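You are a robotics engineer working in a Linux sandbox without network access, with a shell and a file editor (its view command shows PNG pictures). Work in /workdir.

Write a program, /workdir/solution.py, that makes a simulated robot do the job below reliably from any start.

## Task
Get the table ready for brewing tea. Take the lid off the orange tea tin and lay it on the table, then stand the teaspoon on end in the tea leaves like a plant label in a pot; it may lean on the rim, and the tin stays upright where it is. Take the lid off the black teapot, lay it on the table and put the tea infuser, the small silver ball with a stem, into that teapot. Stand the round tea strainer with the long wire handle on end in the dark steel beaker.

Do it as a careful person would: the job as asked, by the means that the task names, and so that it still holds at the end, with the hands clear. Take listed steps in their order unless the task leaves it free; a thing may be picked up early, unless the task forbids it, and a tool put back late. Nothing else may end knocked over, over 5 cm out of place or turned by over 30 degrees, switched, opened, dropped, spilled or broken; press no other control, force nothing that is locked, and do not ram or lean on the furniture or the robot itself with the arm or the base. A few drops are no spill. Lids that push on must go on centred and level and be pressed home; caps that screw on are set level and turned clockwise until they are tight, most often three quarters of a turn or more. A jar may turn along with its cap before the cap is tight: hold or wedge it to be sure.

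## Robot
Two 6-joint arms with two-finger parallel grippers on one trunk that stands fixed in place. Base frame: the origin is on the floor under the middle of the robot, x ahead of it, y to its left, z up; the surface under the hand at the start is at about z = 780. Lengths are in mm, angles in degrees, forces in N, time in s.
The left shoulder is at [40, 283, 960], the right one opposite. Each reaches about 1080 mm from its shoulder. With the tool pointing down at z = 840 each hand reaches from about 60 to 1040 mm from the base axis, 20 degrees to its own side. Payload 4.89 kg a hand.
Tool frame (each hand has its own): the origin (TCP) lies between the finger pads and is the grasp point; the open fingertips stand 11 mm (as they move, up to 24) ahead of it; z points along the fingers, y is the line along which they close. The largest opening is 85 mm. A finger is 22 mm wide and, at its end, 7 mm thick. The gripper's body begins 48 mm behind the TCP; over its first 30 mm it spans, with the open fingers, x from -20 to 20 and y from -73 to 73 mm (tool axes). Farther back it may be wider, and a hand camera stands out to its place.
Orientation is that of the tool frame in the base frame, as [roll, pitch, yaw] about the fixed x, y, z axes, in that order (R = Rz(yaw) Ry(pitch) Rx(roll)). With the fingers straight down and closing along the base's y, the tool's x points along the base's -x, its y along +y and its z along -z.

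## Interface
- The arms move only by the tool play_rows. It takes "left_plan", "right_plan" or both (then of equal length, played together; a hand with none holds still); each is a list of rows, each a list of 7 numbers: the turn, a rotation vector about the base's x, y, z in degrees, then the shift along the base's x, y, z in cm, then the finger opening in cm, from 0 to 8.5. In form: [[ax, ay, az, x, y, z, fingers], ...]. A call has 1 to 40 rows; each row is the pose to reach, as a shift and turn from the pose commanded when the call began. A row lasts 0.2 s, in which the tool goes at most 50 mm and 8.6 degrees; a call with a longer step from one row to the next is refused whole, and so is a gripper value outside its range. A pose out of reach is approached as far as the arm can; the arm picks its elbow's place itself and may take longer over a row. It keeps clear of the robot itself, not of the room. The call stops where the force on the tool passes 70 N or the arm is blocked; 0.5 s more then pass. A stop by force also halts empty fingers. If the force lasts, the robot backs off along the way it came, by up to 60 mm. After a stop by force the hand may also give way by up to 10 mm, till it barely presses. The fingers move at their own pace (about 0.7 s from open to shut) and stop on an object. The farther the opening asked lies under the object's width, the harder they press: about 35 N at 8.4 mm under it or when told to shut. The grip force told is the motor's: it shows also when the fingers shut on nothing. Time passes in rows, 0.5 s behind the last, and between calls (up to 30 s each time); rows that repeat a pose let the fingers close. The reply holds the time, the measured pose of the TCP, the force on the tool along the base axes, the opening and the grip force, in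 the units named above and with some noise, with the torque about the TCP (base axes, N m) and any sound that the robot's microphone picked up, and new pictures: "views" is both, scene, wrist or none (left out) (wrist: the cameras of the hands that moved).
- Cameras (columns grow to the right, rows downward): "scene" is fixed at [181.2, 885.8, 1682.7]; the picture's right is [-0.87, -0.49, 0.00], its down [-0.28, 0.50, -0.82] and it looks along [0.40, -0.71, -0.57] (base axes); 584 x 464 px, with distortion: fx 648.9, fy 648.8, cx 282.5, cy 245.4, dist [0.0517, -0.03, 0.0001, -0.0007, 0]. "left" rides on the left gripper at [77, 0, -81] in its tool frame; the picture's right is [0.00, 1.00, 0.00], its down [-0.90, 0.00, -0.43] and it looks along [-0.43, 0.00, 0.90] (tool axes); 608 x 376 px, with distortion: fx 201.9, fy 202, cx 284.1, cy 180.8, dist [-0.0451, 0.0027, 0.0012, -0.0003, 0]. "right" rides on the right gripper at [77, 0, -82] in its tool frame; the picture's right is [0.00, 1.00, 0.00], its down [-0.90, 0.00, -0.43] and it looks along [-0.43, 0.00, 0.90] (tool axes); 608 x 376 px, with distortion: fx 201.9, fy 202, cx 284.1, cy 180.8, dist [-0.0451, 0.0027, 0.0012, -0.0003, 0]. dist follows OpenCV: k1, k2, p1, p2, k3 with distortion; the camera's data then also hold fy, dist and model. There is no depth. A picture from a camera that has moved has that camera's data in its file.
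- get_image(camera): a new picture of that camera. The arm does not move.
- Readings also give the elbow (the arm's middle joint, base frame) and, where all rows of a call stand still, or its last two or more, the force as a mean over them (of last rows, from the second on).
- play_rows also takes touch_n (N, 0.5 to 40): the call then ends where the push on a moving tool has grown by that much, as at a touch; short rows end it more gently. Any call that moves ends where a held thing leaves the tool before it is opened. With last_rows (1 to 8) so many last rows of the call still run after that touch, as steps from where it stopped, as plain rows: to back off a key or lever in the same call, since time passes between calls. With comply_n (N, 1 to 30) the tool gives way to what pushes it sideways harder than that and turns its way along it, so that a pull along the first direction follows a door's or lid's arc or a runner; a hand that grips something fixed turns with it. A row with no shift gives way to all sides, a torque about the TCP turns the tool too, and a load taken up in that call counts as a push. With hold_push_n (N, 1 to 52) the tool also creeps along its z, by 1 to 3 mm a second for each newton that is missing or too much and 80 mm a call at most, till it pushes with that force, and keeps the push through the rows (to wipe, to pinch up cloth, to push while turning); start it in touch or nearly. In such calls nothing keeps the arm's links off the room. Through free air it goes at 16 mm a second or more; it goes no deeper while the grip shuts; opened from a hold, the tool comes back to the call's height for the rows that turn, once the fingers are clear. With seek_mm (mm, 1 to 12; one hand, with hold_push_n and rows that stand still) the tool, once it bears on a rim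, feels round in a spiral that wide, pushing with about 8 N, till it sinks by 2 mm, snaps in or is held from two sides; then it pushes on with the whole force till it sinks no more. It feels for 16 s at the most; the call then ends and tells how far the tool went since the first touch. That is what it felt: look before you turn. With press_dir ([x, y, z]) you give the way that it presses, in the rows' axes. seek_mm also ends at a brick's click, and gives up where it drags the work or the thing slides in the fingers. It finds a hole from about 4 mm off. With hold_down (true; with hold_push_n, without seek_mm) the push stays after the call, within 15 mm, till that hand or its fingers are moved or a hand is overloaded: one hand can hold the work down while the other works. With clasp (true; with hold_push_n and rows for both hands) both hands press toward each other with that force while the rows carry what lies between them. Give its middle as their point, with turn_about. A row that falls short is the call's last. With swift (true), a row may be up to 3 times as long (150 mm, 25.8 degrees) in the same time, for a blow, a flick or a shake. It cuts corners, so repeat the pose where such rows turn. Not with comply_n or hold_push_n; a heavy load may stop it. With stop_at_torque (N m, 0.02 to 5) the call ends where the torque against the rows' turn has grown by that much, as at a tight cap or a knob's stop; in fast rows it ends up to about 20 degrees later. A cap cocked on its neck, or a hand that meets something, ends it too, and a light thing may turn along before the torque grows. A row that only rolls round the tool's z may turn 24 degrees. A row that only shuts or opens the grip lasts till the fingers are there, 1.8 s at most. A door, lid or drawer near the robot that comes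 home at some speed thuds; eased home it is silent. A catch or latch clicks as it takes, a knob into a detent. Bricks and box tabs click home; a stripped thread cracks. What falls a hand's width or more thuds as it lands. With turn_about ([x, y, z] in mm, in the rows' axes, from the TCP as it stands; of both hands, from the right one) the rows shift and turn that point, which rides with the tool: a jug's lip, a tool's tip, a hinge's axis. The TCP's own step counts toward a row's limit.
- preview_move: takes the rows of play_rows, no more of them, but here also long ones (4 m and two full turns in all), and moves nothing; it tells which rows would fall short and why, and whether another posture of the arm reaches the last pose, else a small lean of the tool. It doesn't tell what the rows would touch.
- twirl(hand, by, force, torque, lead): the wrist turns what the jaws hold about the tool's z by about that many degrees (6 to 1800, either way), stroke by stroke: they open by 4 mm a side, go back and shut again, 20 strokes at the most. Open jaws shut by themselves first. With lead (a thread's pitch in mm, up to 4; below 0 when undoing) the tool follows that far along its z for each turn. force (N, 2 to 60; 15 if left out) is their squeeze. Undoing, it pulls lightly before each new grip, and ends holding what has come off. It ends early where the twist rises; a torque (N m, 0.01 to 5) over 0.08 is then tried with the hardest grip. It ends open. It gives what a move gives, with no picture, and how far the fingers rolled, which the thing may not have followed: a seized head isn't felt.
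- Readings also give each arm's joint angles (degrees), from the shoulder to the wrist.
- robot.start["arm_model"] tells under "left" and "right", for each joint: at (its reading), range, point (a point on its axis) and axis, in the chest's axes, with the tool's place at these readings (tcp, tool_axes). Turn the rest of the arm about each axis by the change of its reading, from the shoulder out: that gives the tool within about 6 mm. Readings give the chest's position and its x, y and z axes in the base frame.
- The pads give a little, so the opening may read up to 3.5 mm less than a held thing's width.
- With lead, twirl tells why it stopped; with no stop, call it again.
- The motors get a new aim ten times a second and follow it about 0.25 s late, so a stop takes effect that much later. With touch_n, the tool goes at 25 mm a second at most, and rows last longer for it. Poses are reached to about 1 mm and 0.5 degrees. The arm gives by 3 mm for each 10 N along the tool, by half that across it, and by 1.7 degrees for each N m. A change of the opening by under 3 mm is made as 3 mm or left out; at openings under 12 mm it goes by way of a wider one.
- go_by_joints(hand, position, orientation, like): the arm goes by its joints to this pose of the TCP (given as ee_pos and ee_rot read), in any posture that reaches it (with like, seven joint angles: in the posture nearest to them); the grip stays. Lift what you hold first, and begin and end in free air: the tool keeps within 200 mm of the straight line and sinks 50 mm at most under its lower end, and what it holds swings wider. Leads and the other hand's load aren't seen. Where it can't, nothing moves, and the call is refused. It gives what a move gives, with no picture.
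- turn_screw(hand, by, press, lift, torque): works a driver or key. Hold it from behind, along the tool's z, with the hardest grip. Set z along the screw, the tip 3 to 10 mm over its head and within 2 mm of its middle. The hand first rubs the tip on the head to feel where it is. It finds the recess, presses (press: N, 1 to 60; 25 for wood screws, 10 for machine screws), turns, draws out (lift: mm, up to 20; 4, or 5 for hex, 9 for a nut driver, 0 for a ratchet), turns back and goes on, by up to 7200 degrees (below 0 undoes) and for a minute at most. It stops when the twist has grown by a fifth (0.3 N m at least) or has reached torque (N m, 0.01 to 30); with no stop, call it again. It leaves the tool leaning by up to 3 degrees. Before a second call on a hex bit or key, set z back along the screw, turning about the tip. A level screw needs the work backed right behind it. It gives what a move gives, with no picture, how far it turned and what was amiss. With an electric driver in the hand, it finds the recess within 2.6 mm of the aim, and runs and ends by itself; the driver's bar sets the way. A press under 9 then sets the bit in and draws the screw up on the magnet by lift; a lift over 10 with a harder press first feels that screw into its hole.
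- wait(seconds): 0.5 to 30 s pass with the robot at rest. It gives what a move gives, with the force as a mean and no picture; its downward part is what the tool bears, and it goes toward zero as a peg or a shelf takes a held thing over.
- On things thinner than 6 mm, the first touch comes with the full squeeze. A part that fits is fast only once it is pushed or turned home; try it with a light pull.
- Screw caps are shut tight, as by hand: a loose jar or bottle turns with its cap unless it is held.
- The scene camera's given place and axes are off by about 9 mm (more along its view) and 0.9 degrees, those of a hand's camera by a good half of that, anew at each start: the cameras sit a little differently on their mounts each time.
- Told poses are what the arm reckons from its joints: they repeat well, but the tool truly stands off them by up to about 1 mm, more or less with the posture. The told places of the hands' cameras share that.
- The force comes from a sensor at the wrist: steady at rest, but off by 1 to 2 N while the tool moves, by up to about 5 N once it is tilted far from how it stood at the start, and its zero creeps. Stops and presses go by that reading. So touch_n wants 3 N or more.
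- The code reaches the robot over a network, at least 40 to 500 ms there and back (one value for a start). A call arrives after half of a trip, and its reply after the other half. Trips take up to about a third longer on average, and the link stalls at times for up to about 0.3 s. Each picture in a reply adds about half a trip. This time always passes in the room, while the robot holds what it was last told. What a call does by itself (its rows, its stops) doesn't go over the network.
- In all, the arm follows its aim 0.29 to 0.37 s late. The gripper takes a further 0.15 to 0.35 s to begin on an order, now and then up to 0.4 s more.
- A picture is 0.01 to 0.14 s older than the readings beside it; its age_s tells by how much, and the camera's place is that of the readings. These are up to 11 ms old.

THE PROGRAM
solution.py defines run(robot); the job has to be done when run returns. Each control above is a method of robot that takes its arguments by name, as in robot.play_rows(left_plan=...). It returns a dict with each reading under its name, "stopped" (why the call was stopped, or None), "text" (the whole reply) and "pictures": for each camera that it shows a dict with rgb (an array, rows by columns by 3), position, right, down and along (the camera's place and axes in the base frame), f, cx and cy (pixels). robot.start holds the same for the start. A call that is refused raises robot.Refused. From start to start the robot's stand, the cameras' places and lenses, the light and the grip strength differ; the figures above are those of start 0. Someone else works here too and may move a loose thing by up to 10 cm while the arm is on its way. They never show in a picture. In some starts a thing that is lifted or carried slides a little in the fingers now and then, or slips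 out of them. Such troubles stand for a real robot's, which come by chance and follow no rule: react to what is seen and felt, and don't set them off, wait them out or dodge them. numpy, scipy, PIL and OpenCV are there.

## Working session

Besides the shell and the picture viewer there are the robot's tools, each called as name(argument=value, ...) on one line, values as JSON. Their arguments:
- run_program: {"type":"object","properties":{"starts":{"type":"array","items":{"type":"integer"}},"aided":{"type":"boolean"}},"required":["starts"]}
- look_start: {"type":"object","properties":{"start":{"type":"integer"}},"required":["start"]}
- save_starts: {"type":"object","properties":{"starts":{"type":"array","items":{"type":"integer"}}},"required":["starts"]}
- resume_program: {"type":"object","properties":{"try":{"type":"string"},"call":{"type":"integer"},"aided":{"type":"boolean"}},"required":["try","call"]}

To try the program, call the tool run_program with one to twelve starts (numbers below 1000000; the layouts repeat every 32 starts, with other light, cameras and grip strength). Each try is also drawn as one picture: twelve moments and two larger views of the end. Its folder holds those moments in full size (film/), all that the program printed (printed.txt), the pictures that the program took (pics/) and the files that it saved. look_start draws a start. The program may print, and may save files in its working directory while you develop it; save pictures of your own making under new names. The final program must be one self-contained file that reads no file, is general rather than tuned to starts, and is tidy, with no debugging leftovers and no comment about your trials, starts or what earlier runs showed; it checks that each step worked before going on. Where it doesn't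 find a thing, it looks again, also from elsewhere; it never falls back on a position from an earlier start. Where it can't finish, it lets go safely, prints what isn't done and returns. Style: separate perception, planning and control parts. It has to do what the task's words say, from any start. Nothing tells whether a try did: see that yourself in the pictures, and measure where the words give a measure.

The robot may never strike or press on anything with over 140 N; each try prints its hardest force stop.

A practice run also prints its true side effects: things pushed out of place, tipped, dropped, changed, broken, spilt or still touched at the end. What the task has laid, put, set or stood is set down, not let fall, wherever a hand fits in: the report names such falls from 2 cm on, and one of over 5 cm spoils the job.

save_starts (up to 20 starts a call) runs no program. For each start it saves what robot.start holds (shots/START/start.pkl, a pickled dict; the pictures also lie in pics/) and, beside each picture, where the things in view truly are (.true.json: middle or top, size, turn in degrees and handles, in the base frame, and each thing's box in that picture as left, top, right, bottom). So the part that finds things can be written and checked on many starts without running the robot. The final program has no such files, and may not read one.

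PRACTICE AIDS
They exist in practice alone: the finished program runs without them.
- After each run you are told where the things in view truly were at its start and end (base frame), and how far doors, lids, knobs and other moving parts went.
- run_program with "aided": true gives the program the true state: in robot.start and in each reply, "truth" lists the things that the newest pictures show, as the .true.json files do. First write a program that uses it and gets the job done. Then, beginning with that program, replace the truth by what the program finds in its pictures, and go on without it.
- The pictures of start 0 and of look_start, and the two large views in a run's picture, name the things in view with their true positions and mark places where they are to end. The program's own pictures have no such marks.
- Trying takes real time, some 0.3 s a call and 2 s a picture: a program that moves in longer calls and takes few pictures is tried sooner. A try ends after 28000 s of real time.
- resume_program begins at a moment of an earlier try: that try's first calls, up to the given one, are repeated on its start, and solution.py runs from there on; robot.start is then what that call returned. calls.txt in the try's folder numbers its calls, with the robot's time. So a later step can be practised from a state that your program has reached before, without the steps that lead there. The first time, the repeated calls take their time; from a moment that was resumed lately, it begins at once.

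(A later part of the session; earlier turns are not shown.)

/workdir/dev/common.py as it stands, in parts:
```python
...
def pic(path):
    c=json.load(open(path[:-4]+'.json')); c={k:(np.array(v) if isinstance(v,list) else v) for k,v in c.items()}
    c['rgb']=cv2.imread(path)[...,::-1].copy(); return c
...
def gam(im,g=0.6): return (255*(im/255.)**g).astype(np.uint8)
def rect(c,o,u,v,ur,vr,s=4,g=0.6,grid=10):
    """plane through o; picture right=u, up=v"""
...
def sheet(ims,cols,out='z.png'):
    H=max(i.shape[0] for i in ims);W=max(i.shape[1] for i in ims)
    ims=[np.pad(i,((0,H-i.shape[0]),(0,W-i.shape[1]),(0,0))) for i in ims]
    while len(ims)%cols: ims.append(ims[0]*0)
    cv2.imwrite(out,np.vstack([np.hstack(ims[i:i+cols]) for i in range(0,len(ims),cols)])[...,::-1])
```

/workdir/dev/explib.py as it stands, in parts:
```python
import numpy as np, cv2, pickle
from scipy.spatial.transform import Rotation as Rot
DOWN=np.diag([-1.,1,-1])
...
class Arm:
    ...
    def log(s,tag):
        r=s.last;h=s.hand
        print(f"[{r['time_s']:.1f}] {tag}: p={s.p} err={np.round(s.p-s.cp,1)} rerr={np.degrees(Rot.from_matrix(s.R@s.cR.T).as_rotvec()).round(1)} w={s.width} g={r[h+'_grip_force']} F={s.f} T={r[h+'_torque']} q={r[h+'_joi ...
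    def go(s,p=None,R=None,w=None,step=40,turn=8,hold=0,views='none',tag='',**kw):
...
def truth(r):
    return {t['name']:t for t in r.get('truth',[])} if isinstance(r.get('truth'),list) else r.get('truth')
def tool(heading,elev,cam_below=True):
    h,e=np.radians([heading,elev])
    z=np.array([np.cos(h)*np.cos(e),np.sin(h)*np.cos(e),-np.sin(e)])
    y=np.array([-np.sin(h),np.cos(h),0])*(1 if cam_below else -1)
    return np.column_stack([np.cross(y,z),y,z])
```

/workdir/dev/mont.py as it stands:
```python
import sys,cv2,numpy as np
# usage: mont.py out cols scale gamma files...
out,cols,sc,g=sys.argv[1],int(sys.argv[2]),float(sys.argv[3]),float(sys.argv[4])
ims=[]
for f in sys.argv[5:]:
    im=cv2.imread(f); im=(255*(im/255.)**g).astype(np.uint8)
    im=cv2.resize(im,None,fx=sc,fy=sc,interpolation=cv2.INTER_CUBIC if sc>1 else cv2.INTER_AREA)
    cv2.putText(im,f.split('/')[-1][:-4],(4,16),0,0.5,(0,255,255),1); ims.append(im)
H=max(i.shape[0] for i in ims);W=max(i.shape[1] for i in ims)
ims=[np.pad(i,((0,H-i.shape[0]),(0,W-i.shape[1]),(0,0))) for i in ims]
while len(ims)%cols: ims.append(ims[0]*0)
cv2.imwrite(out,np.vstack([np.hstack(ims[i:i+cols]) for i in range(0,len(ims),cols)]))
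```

View /workdir/dev/z.png

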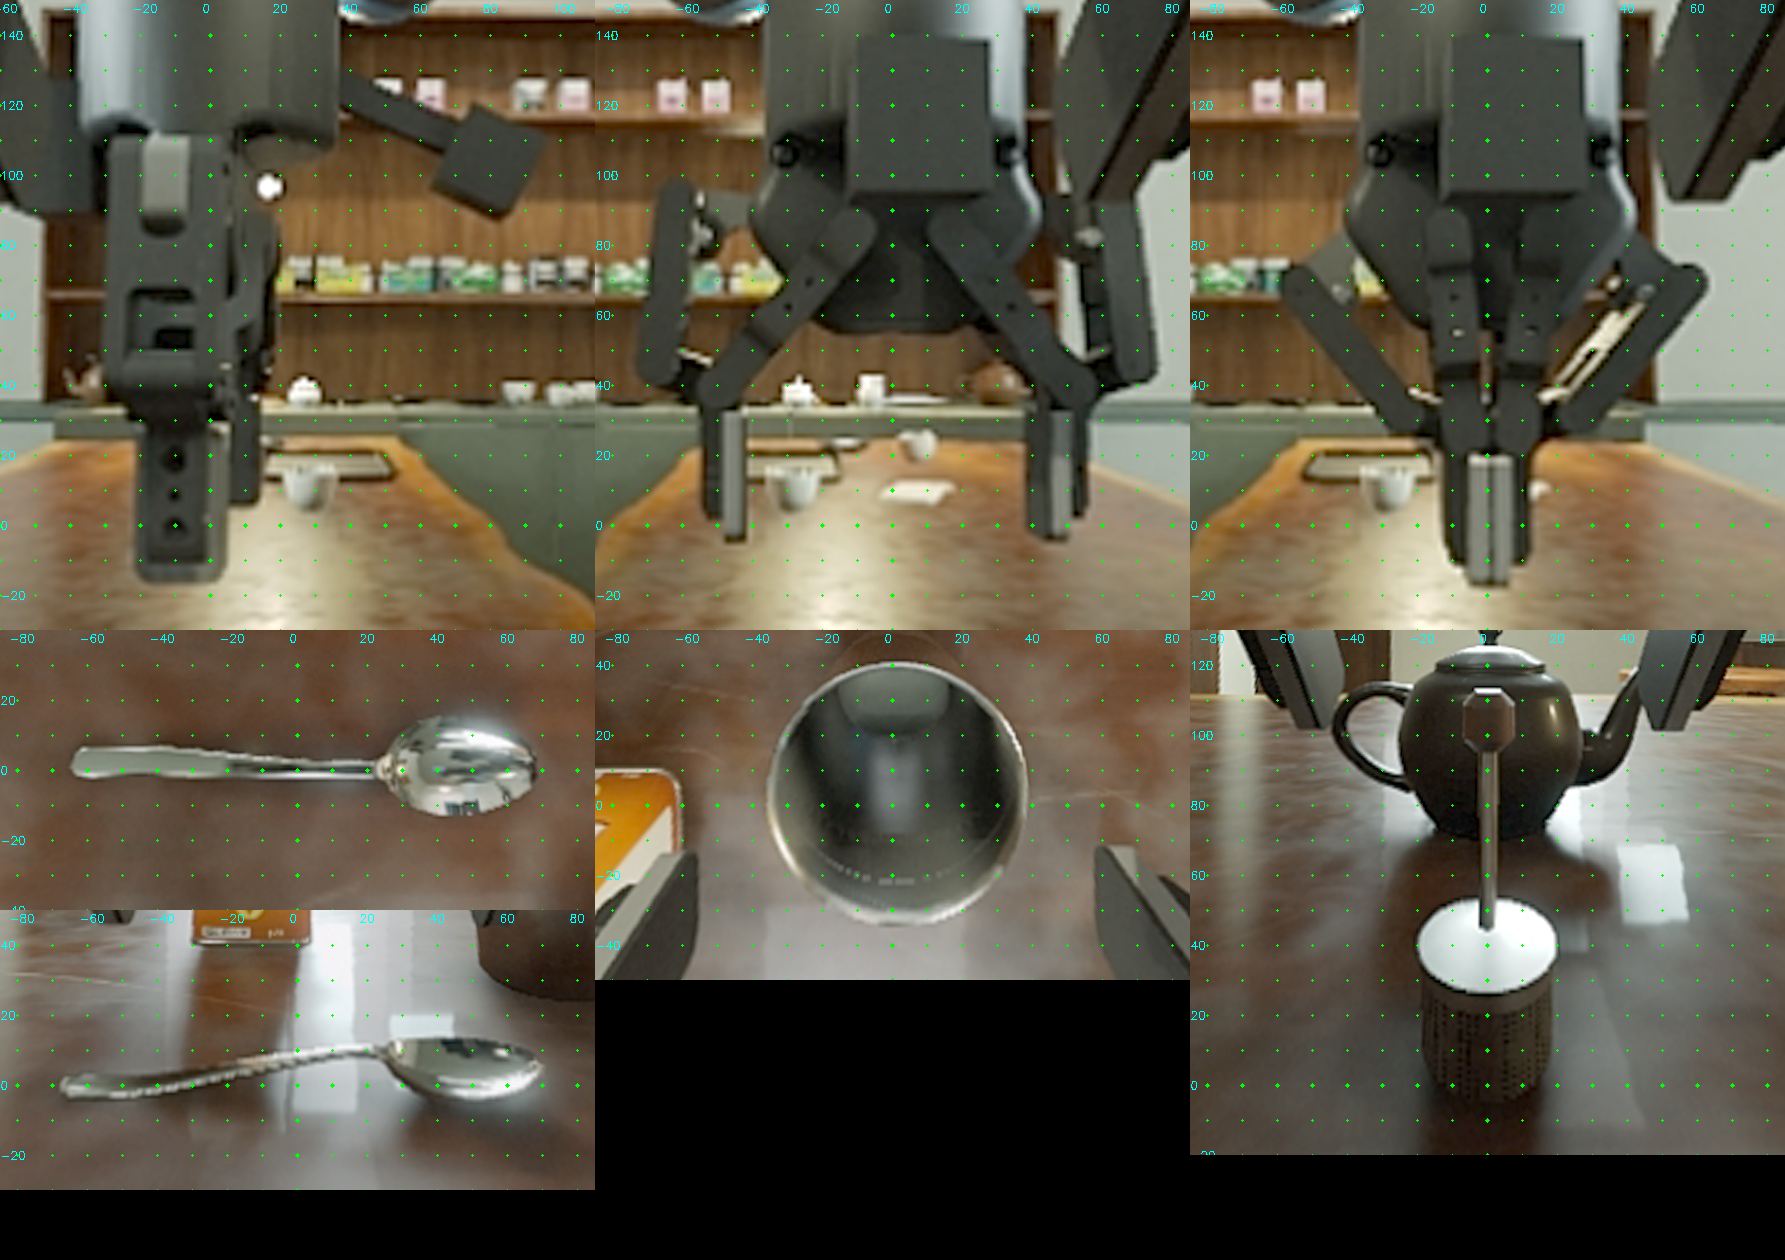

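```bash
cd /workdir/dev; python3 - <<'E'
from common import *
P='../runs/005_start1/pics/'
a=rect(pic(P+'020_right.png'),[530,20,812],[1,0,0],[0,1,0],(-105,105),(-45,45),3.5)
b=rect(pic(P+'023_right.png'),[530,20,780],[1,0,0],[0,0,1],(-105,105),(-30,110),3.5,grid=0)
c=rect(pic('../shots/3/pics/000_scene.png'),[630,20,780],[1,0,0],[0,0,1],(-105,105),(-30,70),3.5)
d=rect(pic(P+'031_right.png'),[730,-150,914],[0,1,0],[-1,0,0],(-105,105),(-60,90),3.5)
e=rect(pic(P+'032_right.png'),[730,-150,780],[0,1,0],[0,0,1],(-105,105),(50,150),3.5)
f=cv2.resize(gam(pic(P+'037_right.png')['rgb']),None,fx=1.2,fy=1.2)
g=cv2.resize(gam(pic(P+'029_right.png')['rgb']),None,fx=1.2,fy=1.2)
sheet([a,c,d,e,f,g],2)
E
```

```text
(no output)
```

View /workdir/dev/z.png

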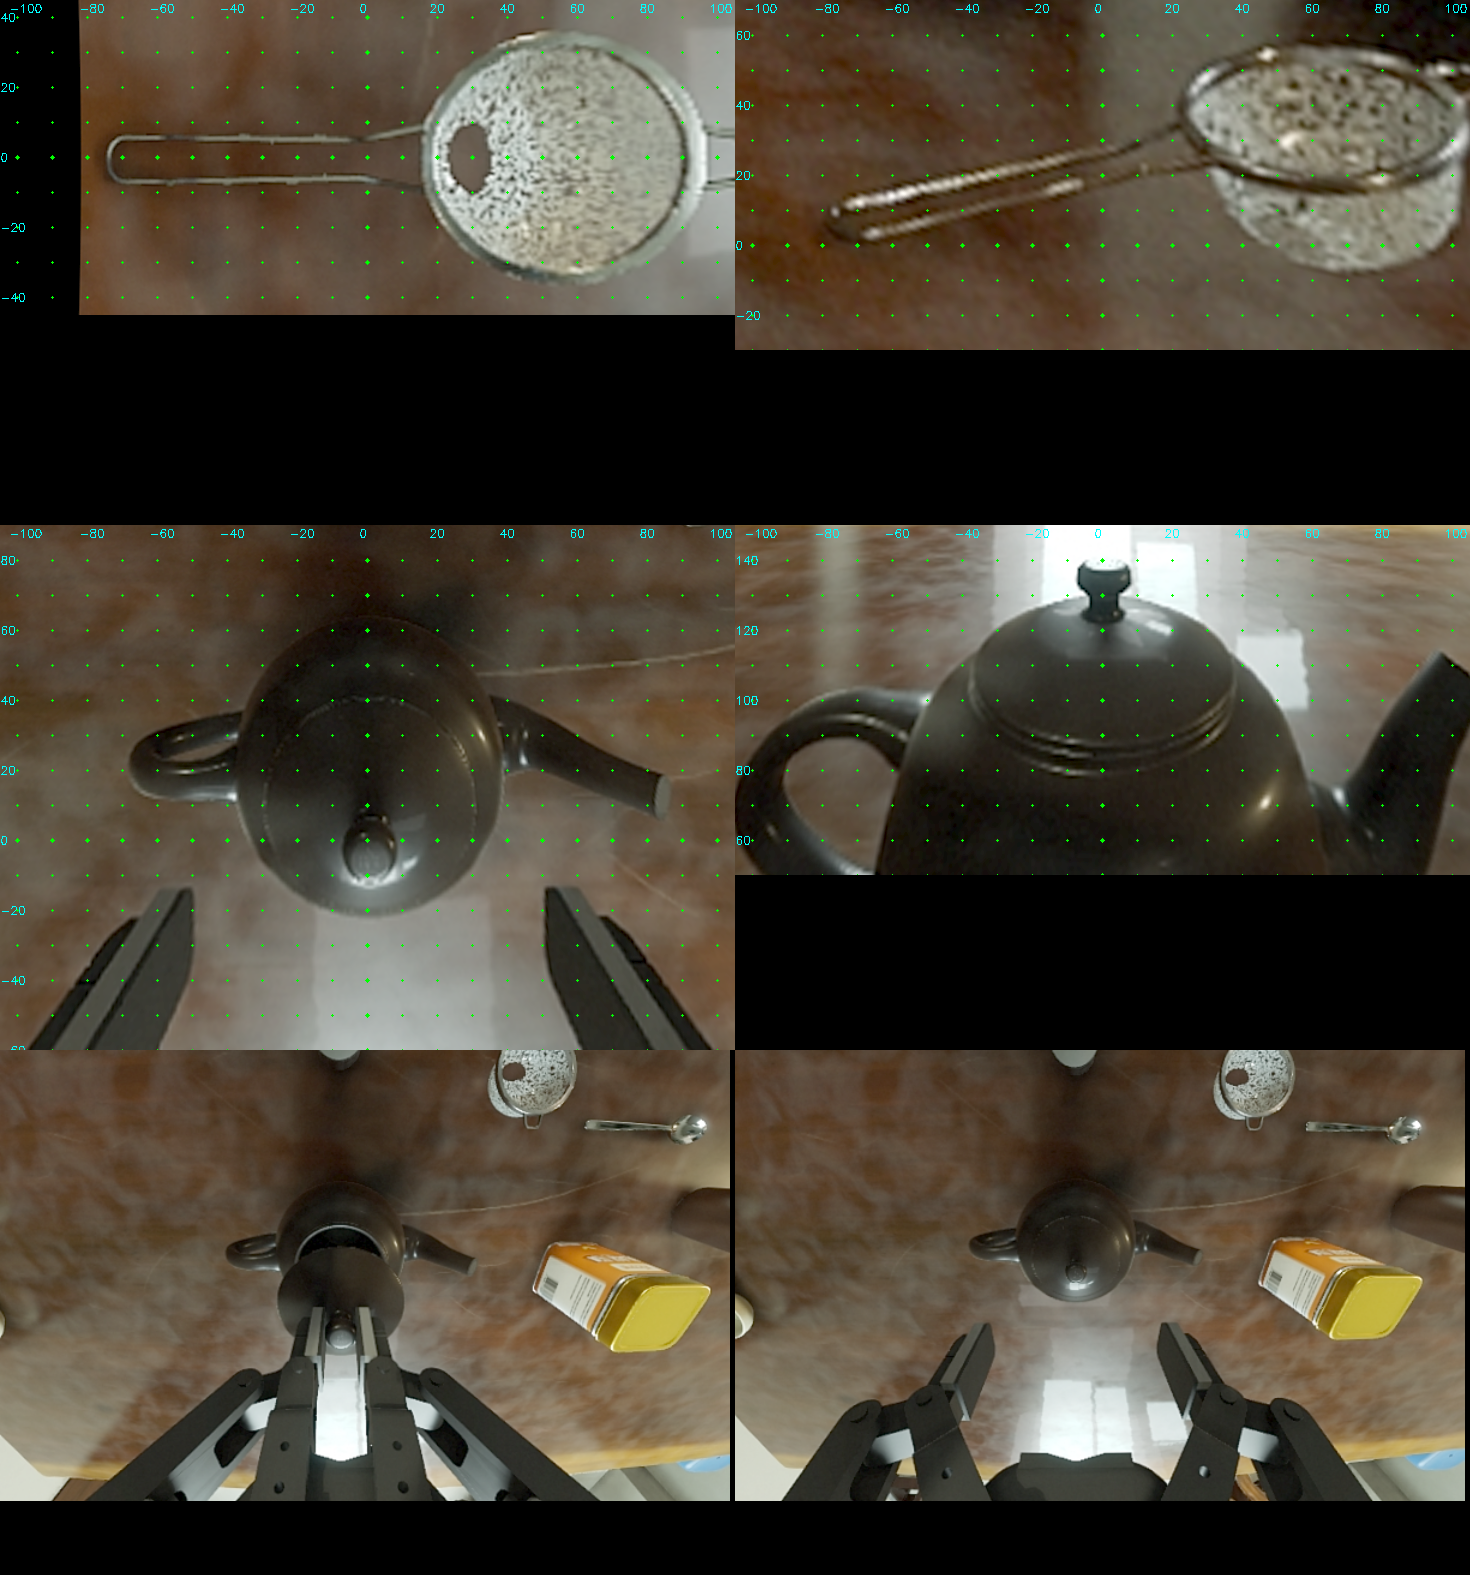

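```bash
cd /workdir/dev; python3 - <<'E'
import re
s=open('explib.py').read()
s=s.replace("import numpy as np, cv2, pickle","import numpy as np, cv2, pickle\nnp.set_printoptions(suppress=True,precision=1)")
s=s.replace("""rerr={np.degrees(Rot.from_matrix(s.R@s.cR.T).as_rotvec()).round(1)} ""","""rerr={np.degrees(Rot.from_matrix(s.R@s.cR.T).magnitude()):.1f} """).replace("q={r[h+'_joint angles']}","q={np.round(r[h+'_joint angles']).astype(int)}")
s+='''
def show(r,*names):
    for t in r['truth']:
        if t['name'] in names and 'centre' in t: print('      T',{k:v for k,v in t.items() if k!='size' or 1})
'''
open('explib.py','w').write(s)
E
cat > e3.py <<'E'
def run(robot):
    L=Arm(robot,'left'); Rr=Arm(robot,'right')
    T=truth(robot.start)
    x,y=T['tea tin']['centre'][:2]
    L.go([620,420,1100],tool(-90,90),tag='aside')
    H=tool(0,35); p=np.array([x-18,y,835.])
    Rr.go([x-200,y-50,1050],H,tag='hold high',views='wrist')
    Rr.go(p-70*H[:,2],H,tag='hold pre',views='both')
    Rr.go(p,step=5,touch_n=5,tag='hold',views='both')
    Rr.go(w=0,hold=2,tag='hold close')
    L.go([x,y+120,1000],tool(-90,90),tag='over')
    L.go([x,y,950],tag='over',views='wrist')
    L.go([x,y,893],step=4,touch_n=4,tag='down',views='both')
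    L.go(w=0,hold=2,tag='close')
    for k in range(8):
        L.go(L.cp+[0,0,3],hold=2,tag='lift'); print('   R force',L.last['right_ft_force'],L.last['right_ee_pos'])
    L.go(L.cp+[0,0,30],step=10,tag='lift',views='both'); show(L.last,'lid','tea tin')
    L.go([x-30,y+290,950],step=20,tag='aside',views='both')
    Rr.go(w=85,hold=2,tag='open')
    Rr.go(p-70*H[:,2],step=10,tag='back')
    Rr.go([x-200,y-50,1050],H,tag='hold high')
    Rr.go([560,-200,1100],DOWN,tag='home')
    L.go([x-30,y+290,810],step=30,tag='low')
    L.go([x-30,y+290,785],step=3,touch_n=4,tag='set')
    L.go(w=85,hold=2,tag='open',views='both'); show(L.last,'lid','tea tin')
    L.go([x-30,y+290,1000],tag='up')
    L.go([x+30,y,950],DOWN,tag='look',views='both')
    L.go([x+60,y,930],DOWN,tag='look',views='wrist')
    print(L.last['truth'])
E
cat explib.py e3.py > ../solution.py
```

```text
(no output)
```

run_program(starts=[0], aided=true)

```text
start 0: the program ran to its end; ended at 63 s after 29 calls; force stops 0; side effects: none; picture: runs/006_start0/film.png
truly, at the start (base frame, mm): tea strainer middle [630.0, 20.0, 804.0], turned 0.0 degrees; beaker top [800.0, 300.0, 784.0], turned -90.0 degrees; tea tin middle [880.0, 150.0, 836.0], turned -90.0 degrees; teaspoon middle [710.0, 180.0, 787.0], turned 90.0 degrees; teapot lid middle [830.0, -150.0, 896.0], turned -90.0 degrees; slab table guest end top [920.0, 0.0, 780.0], turned -90.0 degrees; tea infuser middle [650.0, -150.0, 835.0], turned -90.0 degrees
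truly, at the end (base frame, mm): tea strainer middle [630.0, 20.0, 804.0], turned 0.0 degrees; beaker top [800.0, 300.0, 784.0], turned -90.0 degrees; tea tin middle [880.0, 150.0, 836.0], turned -90.0 degrees; teaspoon middle [710.0, 180.0, 787.0], turned 90.0 degrees; tea tin top [880.0, 150.0, 784.0], turned -90.0 degrees; teapot lid middle [830.0, -150.0, 896.0], turned -90.0 degrees; slab table guest end top [920.0, 0.0, 780.0], turned -90.0 degrees; tea infuser middle [650.0, -150.0, 835.0], turned -90.0 degrees; steel beaker middle [800.0, 300.0, 833.0], turned -90.0 degrees; dark teapot middle [830.0, -147.0, 833.0], turned -90.0 degrees; lid middle [850.0, 440.0, 789.0], turned -90.0 degrees
lies on the row's line, as far along as the tool got"]
[56.6] open: p=[850.1 439.4 802.6] err=[0. 0. 0.] rerr=0.0 w=85.2 g=0.0 F=[ 0.  -0.1  0. ] T=[0.0, 0.02, 0.02] q=[ -11   51    0   66  117   90 -101] stop=None
      T {'name': 'tea tin', 'centre': [880.0, 150.0, 836.0], 'size': [74.0, 74.0, 113.0], 'yaw': -90.0, 'tilt': 0, 'foot_top_z': [780.0, 893.0]}
      T {'name': 'lid', 'centre': [850.0, 440.0, 789.0], 'size': [82.0, 82.0, 18.0], 'yaw': -90.0, 'tilt': 0, 'foot_top_z': [780.0, 798.0]}
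[58.7] up: p=[849.7 440.2 999.5] err=[-0.3  0.2 -0.5] rerr=0.0 w=85.2 g=0.2 F=[ 0.4  0.2 -1.2] T=[-0.03, 0.06, -0.01] q=[ -11   43    0   52   94   90 -101] stop=None
[62.0] look: p=[909.9 150.5 950.1] err=[-0.1  0.5  0.1] rerr=0.5 w=85.2 g=0.0 F=[-0.1  0.4 -0.1] T=[-0.07, 0.01, 0.01] q=[ 9 71  0  4 75 90  9] stop=None
[63.3] look: p=[912.5 151.1 946.7] err=[-27.5   1.1  16.7] rerr=0.1 w=85.2 g=0.1 F=[ 0.3 -0.1 -0.2] T=[0.0, 0.05, 0.02] q=[ 9 73  0  2 75 90  9] stop=None
     ['left hand out of reach, approached as far as the arm can: row 1 (row 1: joint 3 at its end (1 is at the shoulder); short by 32.0 mm and 0.0 degrees)']
[{'name': 'beaker', 'top': [800.0, 300.0, 784.0], 'size': [42.0, 42.0], 'yaw': -90.0}, {'name': 'tea tin', 'centre': [880.0, 150.0, 836.0], 'size': [74.0, 74.0, 113.0], 'yaw': -90.0, 'tilt': 0, 'foot_top_z': [780.0, 893.0]}, {'name': 'teaspoon', 'centre': [710.0, 180.0, 787.0], 'size': [140.0, 29.0, 14.0], 'yaw': 90.0, 'tilt': 0, 'foot_top_z': [780.0, 794.0], 'handles': [[710.0, 161.0, 787.0]]}, {'name': 'tea tin', 'top': [880.0, 150.0, 784.0], 'size': [51.0, 51.0], 'yaw': -90.0}, {'name': 'teapot lid', 'centre': [830.0, -150.0, 896.0], 'size': [77.0, 77.0, 36.0], 'yaw': -90.0, 'tilt': 0, 'foot_top_z': [878.0, 914.0], 'handles': [[830.0, -150.0, 910.0]]}, {'name': 'slab table guest end', 'top': [920.0, 0.0, 780.0], 'size': [1700.0, 920.0], 'yaw': -90.0}, {'name': 'tea infuser', 'centre': [650.0, -150.0, 835.0], 'size': [42.0, 42.0, 110.0], 'yaw': -90.0, 'tilt': 0, 'foot_top_z': [780.0, 890.0]}, {'name': 'steel beaker', 'centre': [800.0, 300.0, 833.0], 'size': [77.0, 75.0, 105.0], 'yaw': -90.0, 'tilt': 0, 'foot_top_z': [780.0, 885.0]}, {'name': 'dark teapot', 'centre': [830.0, -147.0, 833.0], 'size': [227.0, 126.0, 107.0], 'yaw': -90.0, 'tilt': 0, 'foot_top_z':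 [780.0, 887.0], 'handles': [[830.0, -255.0, 841.0]]}, {'name': 'lid', 'centre': [850.0, 440.0, 789.0], 'size': [82.0, 82.0, 18.0], 'yaw': -90.0, 'tilt': 0, 'foot_top_z': [780.0, 798.0]}]
```

```bash
cd /workdir/runs/006_start0; head -48 printed.txt | cut -c1-330 | grep -v "^\[{"; ls pics/*.png | tr '\n' ' '; cd /workdir/dev; P=../runs/006_start0/pics; python3 mont.py z.png 3 1 0.7 $(ls $P/*_right.png | sed -n '2,4p') $(ls $P/*_left.png | sed -n '2,4p') $(ls $P/*_left.png | tail -2) $(ls $P/*_scene.png | sed -n 5p)
```

```text
[3.2] aside: p=[ 619.4  420.1 1099.5] err=[-0.6  0.1 -0.5] rerr=0.3 w=85.2 g=0.1 F=[0.1 0.  0.2] T=[0.0, -0.01, -0.01] q=[ -14    7    0   89   96   90 -104] stop=None
[5.9] hold high: p=[ 679.7   99.5 1050. ] err=[-0.3 -0.5  0. ] rerr=0.4 w=85.2 g=0.2 F=[ 2.7 -1.1  0.3] T=[0.2, 0.28, 0.11] q=[ 39  35   0  84 166 121  26] stop=None
[8.0] hold pre: p=[804.8 149.8 875.7] err=[ 0.1 -0.2  0.5] rerr=0.4 w=85.2 g=0.0 F=[ 2.8 -0.9  0.6] T=[0.18, 0.34, 0.08] q=[ 36  64   0  58 171 119  23] stop=None
[11.8] hold: p=[862.  149.4 835. ] err=[ 0.  -0.6  0. ] rerr=0.2 w=85.2 g=0.0 F=[ 2.2 -0.8  0.1] T=[0.16, 0.27, 0.06] q=[ 34  74   0  44 167 117  21] stop=None
[13.9] hold close: p=[861.9 149.5 835.4] err=[-0.1 -0.5  0.4] rerr=0.1 w=73.6 g=34.4 F=[ 2.2 -0.8  0.3] T=[0.15, 0.24, 0.06] q=[ 34  74   0  44 167 117  21] stop=None
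[16.3] over: p=[ 879.7  270.  1000.6] err=[-0.3  0.   0.6] rerr=0.1 w=85.2 g=0.1 F=[-0.1  0.3 -0.1] T=[-0.07, -0.02, 0.0] q=[  1  51   0  36  88  90 -89] stop=None
[18.0] over: p=[880.1 150.1 950.6] err=[0.1 0.1 0.6] rerr=0.1 w=85.2 g=0.1 F=[0.2 0.3 0. ] T=[-0.06, 0.04, 0.0] q=[  9  58   0  31  89  90 -81] stop=None
[21.9] down: p=[879.7 150.2 899.3] err=[-0.3  0.2  6.3] rerr=0.3 w=85.2 g=0.0 F=[0.8 0.1 0.2] T=[-0.02, 0.06, 0.02] q=[  9  59   0  37  96  90 -81] stop=stopped in row 15 (left hand): the force on the tool changed by as much as was asked (hand on the other arm); the commanded pose now lies on the row's line, as far along as the 
     ["stopped in row 15 (left hand): the force on the tool changed by as much as was asked (hand on the other arm); the commanded pose now lies on the row's line, as far along as the tool got"]
[24.8] close: p=[879.8 150.3 900.4] err=[0.1 0.1 1.1] rerr=0.2 w=81.6 g=34.6 F=[ 0.9 -0.9  0.6] T=[-0.09, 0.13, 0.03] q=[  9  59   0  37  95  90 -81] stop=None
[26.2] lift: p=[879.6 150.2 901.3] err=[-0.1  0.  -1. ] rerr=0.1 w=81.6 g=34.4 F=[-1.5 -0.7 -3.7] T=[0.11, -0.14, 0.03] q=[  9  59   0  37  95  90 -81] stop=None
   R force [4.1, -0.1, 2.5] [861.4, 150.1, 835.9]
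[27.8] lift: p=[879.6 150.  906.2] err=[-0.1 -0.2  0.9] rerr=0.2 w=81.6 g=34.3 F=[ 0.1  0.2 -0.5] T=[-0.04, 0.03, 0.0] q=[  9  58   0  37  95  90 -81] stop=None
     ['heard: pop']
   R force [1.9, -1.0, 0.1] [861.0, 149.9, 835.0]
[29.3] lift: p=[880.  150.1 909. ] err=[ 0.3 -0.1  0.7] rerr=0.2 w=81.6 g=34.6 F=[-0.1  0.1 -0.7] T=[-0.02, -0.02, -0.02] q=[  9  58   0  36  94  90 -81] stop=None
   R force [2.0, -0.9, -0.7] [861.2, 149.9, 835.0]
[30.7] lift: p=[879.9 149.9 911.8] err=[ 0.2 -0.3  0.5] rerr=0.2 w=81.6 g=34.6 F=[ 0.3 -0.1 -1. ] T=[0.0, 0.06, -0.02] q=[  9  58   0  36  94  90 -81] stop=None
   R force [2.3, -0.9, -0.8] [861.3, 149.9, 835.0]
[32.2] lift: p=[879.7 150.  914.9] err=[ 0.  -0.2  0.6] rerr=0.2 w=81.6 g=34.5 F=[ 0.1 -0.2 -1.1] T=[0.02, 0.03, -0.01] q=[  9  58   0  35  94  90 -81] stop=None
   R force [2.5, -1.2, -0.8] [861.3, 149.9, 835.0]
[33.6] lift: p=[880.  149.8 917.8] err=[ 0.3 -0.4  0.5] rerr=0.2 w=81.6 g=34.7 F=[-0.3 -0.1 -0.8] T=[0.0, -0.04, -0.02] q=[  9  58   0  35  93  90 -81] stop=None
   R force [2.3, -0.8, -0.8] [861.3, 149.9, 835.0]
[35.1] lift: p=[880.1 149.8 920.6] err=[ 0.4 -0.4  0.3] rerr=0.2 w=81.6 g=34.9 F=[ 0.   0.1 -0.8] T=[-0.03, 0.02, 0.0] q=[  9  58   0  35  93  90 -81] stop=None
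   R force [2.5, -0.9, -0.7] [861.3, 149.9, 835.0]
[36.5] lift: p=[879.9 149.9 923.5] err=[ 0.2 -0.3  0.2] rerr=0.2 w=81.6 g=34.9 F=[ 0.2 -0.1 -1. ] T=[0.01, 0.03, -0.01] q=[  9  58   0  34  92  90 -81] stop=None
   R force [2.4, -1.1, -0.6] [861.3, 149.9, 835.0]
[38.0] lift: p=[879.9 150.  953.5] err=[ 0.2 -0.2  0.2] rerr=0.2 w=81.6 g=34.9 F=[ 0.   0.3 -0.7] T=[-0.04, 0.0, 0.0] q=[  9  58   0  30  88  90 -81] stop=None
      T {'name': 'tea tin', 'centre': [880.0, 150.0, 837.0], 'size': [74.0, 74.0, 113.0], 'yaw': -90.0, 'tilt': 0, 'foot_top_z': [780.0, 893.0]}
      T {'name': 'lid', 'centre': [880.0, 150.0, 940.0], 'size': [82.0, 82.0, 18.0], 'yaw': -90.0, 'tilt': 0, 'foot_top_z': [931.0, 950.0]}
[42.0] aside: p=[849.9 440.  950.2] err=[-0.1  0.   0.2] rerr=0.1 w=81.6 g=34.0 F=[ 0.2 -0.4 -0.5] T=[0.04, 0.02, 0.01] q=[ -11   44    0   57  101   90 -101] stop=None
[44.1] open: p=[861.3 149.9 834.9] err=[-0.7 -0.1 -0.1] rerr=0.2 w=84.8 g=0.0 F=[ 2.5 -1.1 -0.1] T=[0.19, 0.25, 0.11] q=[ 34  74   0  44 168 118  21] stop=None
[46.4] back: p=[804.1 150.2 875.4] err=[-0.6  0.2  0.2] rerr=0.2 w=84.8 g=0.0 F=[ 2.6 -1.2 -0.4] T=[0.22, 0.23, 0.1] q=[ 36  64   0  59 172 119  23] stop=None
[48.4] hold high: p=[ 679.4   99.3 1049.7] err=[-0.6 -0.7 -0.3] rerr=0.2 w=84.8 g=0.1 F=[ 2.7 -1.4  0.1] T=[0.22, 0.28, 0.12] q=[ 40  36   0  84 168 122  25] stop=None
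[51.1] home: p=[ 559.  -199.7 1100.3] err=[-1.   0.3  0.3] rerr=0.4 w=84.8 g=0.0 F=[ 0.6  0.1 -0.4] T=[-0.02, 0.09, -0.01] q=[10  5  0 91 96 90 10] stop=None
[52.9] low: p=[850.3 439.5 810. ] err=[ 0.3 -0.5  0. ] rerr=0.1 w=81.6 g=33.9 F=[ 0.2  0.2 -0.1] T=[-0.03, 0.04, 0.02] q=[ -11   51    0   66  117   90 -101] stop=None
[54.8] set: p=[850.1 439.4 802.6] err=[ 0.1 -0.6 17.6] rerr=0.1 w=81.6 g=34.0 F=[0.4 0.  0.6] T=[-0.02, 0.05, 0.02] q=[ -11   51    0   66  117   90 -101] stop=stopped in row 6 (left hand): the force on the tool changed by as much as was asked; the commanded pose now lies on the row's line, as far along as the tool got
     ["stopped in row 6 (left hand): the force on the tool changed by as much as was asked; the commanded pose now lies on the row's line, as far along as the tool got"]
[56.6] open: p=[850.1 439.4 802.6] err=[0. 0. 0.] rerr=0.0 w=85.2 g=0.0 F=[ 0.  -0.1  0. ] T=[0.0, 0.02, 0.02] q=[ -11   51    0   66  117   90 -101] stop=None
      T {'name': 'tea tin', 'centre': [880.0, 150.0, 836.0], 'size': [74.0, 74.0, 113.0], 'yaw': -90.0, 'tilt': 0, 'foot_top_z': [780.0, 893.0]}
      T {'name': 'lid', 'centre': [850.0, 440.0, 789.0], 'size': [82.0, 82.0, 18.0], 'yaw': -90.0, 'tilt': 0, 'foot_top_z': [780.0, 798.0]}
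[58.7] up: p=[849.7 440.2 999.5] err=[-0.3  0.2 -0.5] rerr=0.0 w=85.2 g=0.2 F=[ 0.4  0.2 -1.2] T=[-0.03, 0.06, -0.01] q=[ -11   43    0   52   94   90 -101] stop=None
[62.0] look: p=[909.9 150.5 950.1] err=[-0.1  0.5  0.1] rerr=0.5 w=85.2 g=0.0 F=[-0.1  0.4 -0.1] T=[-0.07, 0.01, 0.01] q=[ 9 71  0  4 75 90  9] stop=None
[63.3] look: p=[912.5 151.1 946.7] err=[-27.5   1.1  16.7] rerr=0.1 w=85.2 g=0.1 F=[ 0.3 -0.1 -0.2] T=[0.0, 0.05, 0.02] q=[ 9 73  0  2 75 90  9] stop=None
     ['left hand out of reach, approached as far as the arm can: row 1 (row 1: joint 3 at its end (1 is at the shoulder); short by 32.0 mm and 0.0 degrees)']
pics/000_left.png pics/000_right.png pics/000_scene.png pics/002_right.png pics/004_right.png pics/004_scene.png pics/005_right.png pics/005_scene.png pics/008_left.png pics/010_left.png pics/010_scene.png pics/022_left.png pics/022_scene.png pics/023_left.png pics/023_scene.png pics/032_left.png pics/032_scene.png pics/034_left.png pics/034_scene.png pics/035_left.png 
```

View /workdir/dev/z.png

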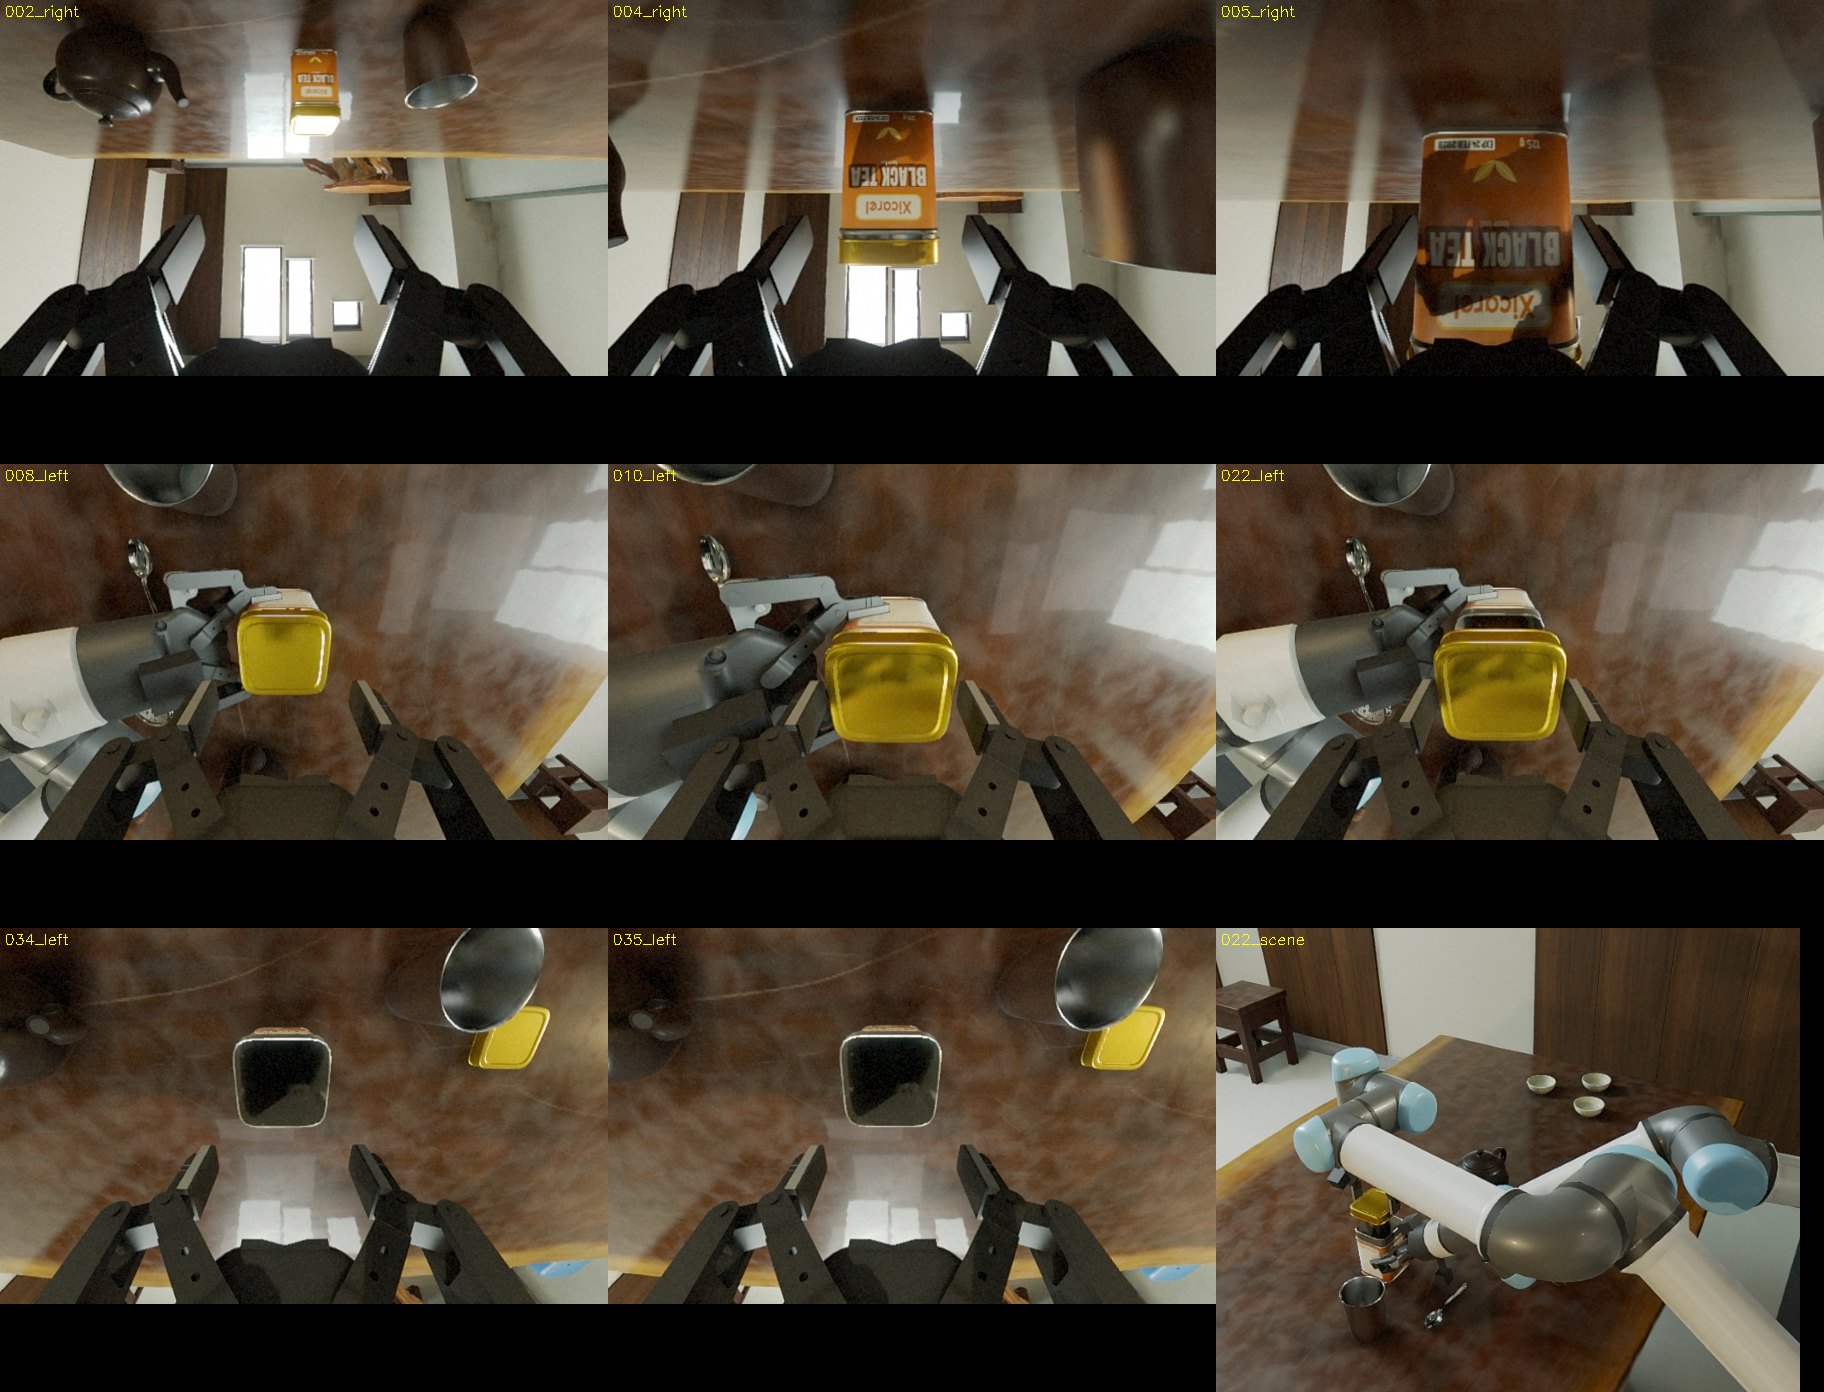

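```bash
cd /workdir/dev; cat > e4.py <<'E'
def tipz(w): return 24 if w<30 else 11
def run(robot):
    L=Arm(robot,'left'); Rr=Arm(robot,'right')
    L.go([760,180,1000],DOWN,views='both')
    T={t['name']:t for t in L.last['truth'] if 'centre' in t}
    sp=np.array(T['teaspoon']['centre']); tin=np.array(T['tea tin']['centre']); st=np.array(T['tea strainer']['centre']); bk=np.array([800,300,0.])
    # spoon: tool tilted toward the bowl, camera on the bowl's side
    G=tool(90,60,False)
    g=np.array([sp[0],sp[1]-38,780.]); corner=24*G[:,2]+11*-G[:,0]
    print('corner',corner)
    L.go([sp[0],sp[1]-38,1000],tool(-90,90))
    L.go(g-corner+[0,0,50],G,w=25,views='wrist',tag='pre')
    L.go(g-corner+[0,0,-3],step=3,touch_n=3,tag='touch')
    L.go(L.cp+[0,0,2],views='wrist',tag='back')
    L.go(w=0,hold=2,views='wrist',tag='close')
    L.go(L.cp+[0,0,60],step=10,views='wrist',tag='lift'); show(L.last,'teaspoon')
    L.go(L.cp+[0,0,160],step=30,tag='lift')
    E=tool(-90,30,True)
    L.go([740,200,1060],E,views='both',tag='turned'); show(L.last,'teaspoon')
    E=tool(-45,30,True)
    c=np.array([t for t in L.last['truth'] if t['name']=='teaspoon'][0]['centre']); inhand=L.R.T@(c-L.p); print('inhand',inhand)
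    off=E@inhand
    L.go([tin[0]-off[0],tin[1]-off[1],1040],E,views='both',tag='over'); show(L.last,'teaspoon')
    L.go(L.cp+[0,0,-50],step=10,views='wrist',tag='in'); show(L.last,'teaspoon')
    for k in range(10):
        r=L.go(L.cp+[0,0,-8],step=4,touch_n=4,hold=2,tag='in')
        if r['stopped']: break
    L.go(hold=2,views='both'); show(L.last,'teaspoon','tea tin')
    L.go(w=25,hold=3,views='both',tag='open'); show(L.last,'teaspoon','tea tin')
    L.go(L.cp-60*E[:,2],step=10,views='both',tag='back'); show(L.last,'teaspoon','tea tin')
    L.go(L.cp+[0,0,60],w=85)
    L.go([860,150,1000],DOWN,views='both',tag='look'); show(L.last,'teaspoon','tea tin')
E
cat explib.py e4.py > ../solution.py; python3 - <<'E'
from common import *
im=pic('../runs/006_start0/pics/034_left.png')['rgb'][85:215,215:345]
cv2.imwrite('z.png',cv2.resize(gam(im,0.35),None,fx=4,fy=4,interpolation=cv2.INTER_CUBIC)[...,::-1])
E
```

```text
(no output)
```

View /workdir/dev/z.png

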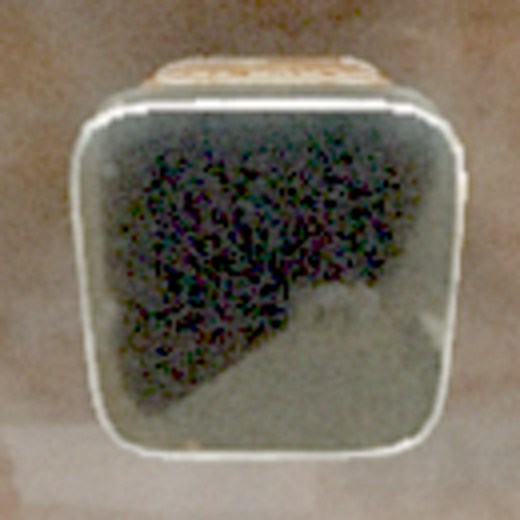

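resume_program(try="006_start0", call=28, aided=true)

```text
start 0: the program ran to its end; ended at 117 s after 26 calls; force stops 0; side effects: none; picture: runs/007_start0/film.png
truly, at the start (base frame, mm): tea strainer middle [630.0, 20.0, 804.0], turned 0.0 degrees; beaker top [800.0, 300.0, 784.0], turned -90.0 degrees; tea tin middle [880.0, 150.0, 836.0], turned -90.0 degrees; teaspoon middle [710.0, 180.0, 787.0], turned 90.0 degrees; teapot lid middle [830.0, -150.0, 896.0], turned -90.0 degrees; slab table guest end top [920.0, 0.0, 780.0], turned -90.0 degrees; tea infuser middle [650.0, -150.0, 835.0], turned -90.0 degrees
truly, at the end (base frame, mm): tea strainer middle [630.0, 20.0, 804.0], turned 0.0 degrees; beaker top [800.0, 300.0, 784.0], turned -90.0 degrees; tea tin middle [880.0, 150.0, 836.0], turned -90.0 degrees; teaspoon middle [654.0, 143.0, 787.0], turned 95.0 degrees; tea tin top [880.0, 150.0, 784.0], turned -90.0 degrees; teapot lid middle [830.0, -150.0, 896.0], turned -90.0 degrees; slab table guest end top [920.0, 0.0, 780.0], turned -90.0 degrees; tea infuser middle [650.0, -150.0, 835.0], turned -90.0 degrees; steel beaker middle [800.0, 300.0, 833.0], turned -90.0 degrees; dark teapot middle [830.0, -147.0, 833.0], turned -90.0 degrees; lid middle [850.0, 440.0, 789.0], turned -90.0 degrees
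 1.7 -1.4  2.1] T=[0.07, 0.14, -0.1] q=[-10  49   0  84 178  45 -36] stop=stopped in row 3 (left hand): the force on the tool changed by as much as was asked; the commanded pose now lies on the row's line, as far along as the tool got
     ["stopped in row 3 (left hand): the force on the tool changed by as much as was asked; the commanded pose now lies on the row's line, as far along as the tool got"]
[106.5] : p=[899.7 252.3 917.3] err=[0.1 0.  0.2] rerr=0.0 w=0.0 g=28.4 F=[ 1.6 -1.4  2.1] T=[0.06, 0.15, -0.09] q=[-10  49   0  84 178  45 -35] stop=None
      T {'name': 'tea tin', 'centre': [880.0, 150.0, 836.0], 'size': [74.0, 74.0, 113.0], 'yaw': -90.0, 'tilt': 0, 'foot_top_z': [780.0, 893.0]}
      T {'name': 'teaspoon', 'centre': [654.0, 143.0, 787.0], 'size': [140.0, 29.0, 14.0], 'yaw': 95.0, 'tilt': 0, 'foot_top_z': [780.0, 794.0], 'handles': [[656.0, 124.0, 787.0]]}
[108.9] open: p=[899.6 252.3 917.2] err=[0.  0.  0.1] rerr=0.0 w=24.8 g=0.2 F=[ 1.8 -1.5  2.1] T=[0.07, 0.15, -0.11] q=[-10  49   0  84 178  45 -36] stop=None
      T {'name': 'tea tin', 'centre': [880.0, 150.0, 836.0], 'size': [74.0, 74.0, 113.0], 'yaw': -90.0, 'tilt': 0, 'foot_top_z': [780.0, 893.0]}
      T {'name': 'teaspoon', 'centre': [654.0, 143.0, 787.0], 'size': [140.0, 29.0, 14.0], 'yaw': 95.0, 'tilt': 0, 'foot_top_z': [780.0, 794.0], 'handles': [[656.0, 124.0, 787.0]]}
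[111.3] back: p=[863.2 289.1 947. ] err=[ 0.3  0.1 -0.1] rerr=0.1 w=24.8 g=0.0 F=[ 1.9 -1.5  1.7] T=[0.05, 0.11, -0.12] q=[-13  42   0  92 176  43 -39] stop=None
      T {'name': 'tea tin', 'centre': [880.0, 150.0, 836.0], 'size': [74.0, 74.0, 113.0], 'yaw': -90.0, 'tilt': 0, 'foot_top_z': [780.0, 893.0]}
      T {'name': 'teaspoon', 'centre': [654.0, 143.0, 787.0], 'size': [140.0, 29.0, 14.0], 'yaw': 95.0, 'tilt': 0, 'foot_top_z': [780.0, 794.0], 'handles': [[656.0, 124.0, 787.0]]}
[113.5] : p=[ 863.2  289.2 1007.2] err=[0.3 0.2 0.1] rerr=0.1 w=85.2 g=0.1 F=[ 1.9 -1.4  1.5] T=[0.02, 0.12, -0.13] q=[-13  37   0  90 169  43 -39] stop=None
[116.3] look: p=[ 860.1  149.8 1000.1] err=[ 0.1 -0.2  0.1] rerr=0.3 w=85.2 g=0.2 F=[ 0.   0.2 -0.3] T=[-0.05, 0.02, 0.0] q=[10 54  0 32 86 90 10] stop=None
      T {'name': 'tea tin', 'centre': [880.0, 150.0, 836.0], 'size': [74.0, 74.0, 113.0], 'yaw': -90.0, 'tilt': 0, 'foot_top_z': [780.0, 893.0]}
      T {'name': 'teaspoon', 'centre': [654.0, 143.0, 787.0], 'size': [140.0, 29.0, 14.0], 'yaw': 95.0, 'tilt': 0, 'foot_top_z': [780.0, 794.0], 'handles': [[656.0, 124.0, 787.0]]}
```

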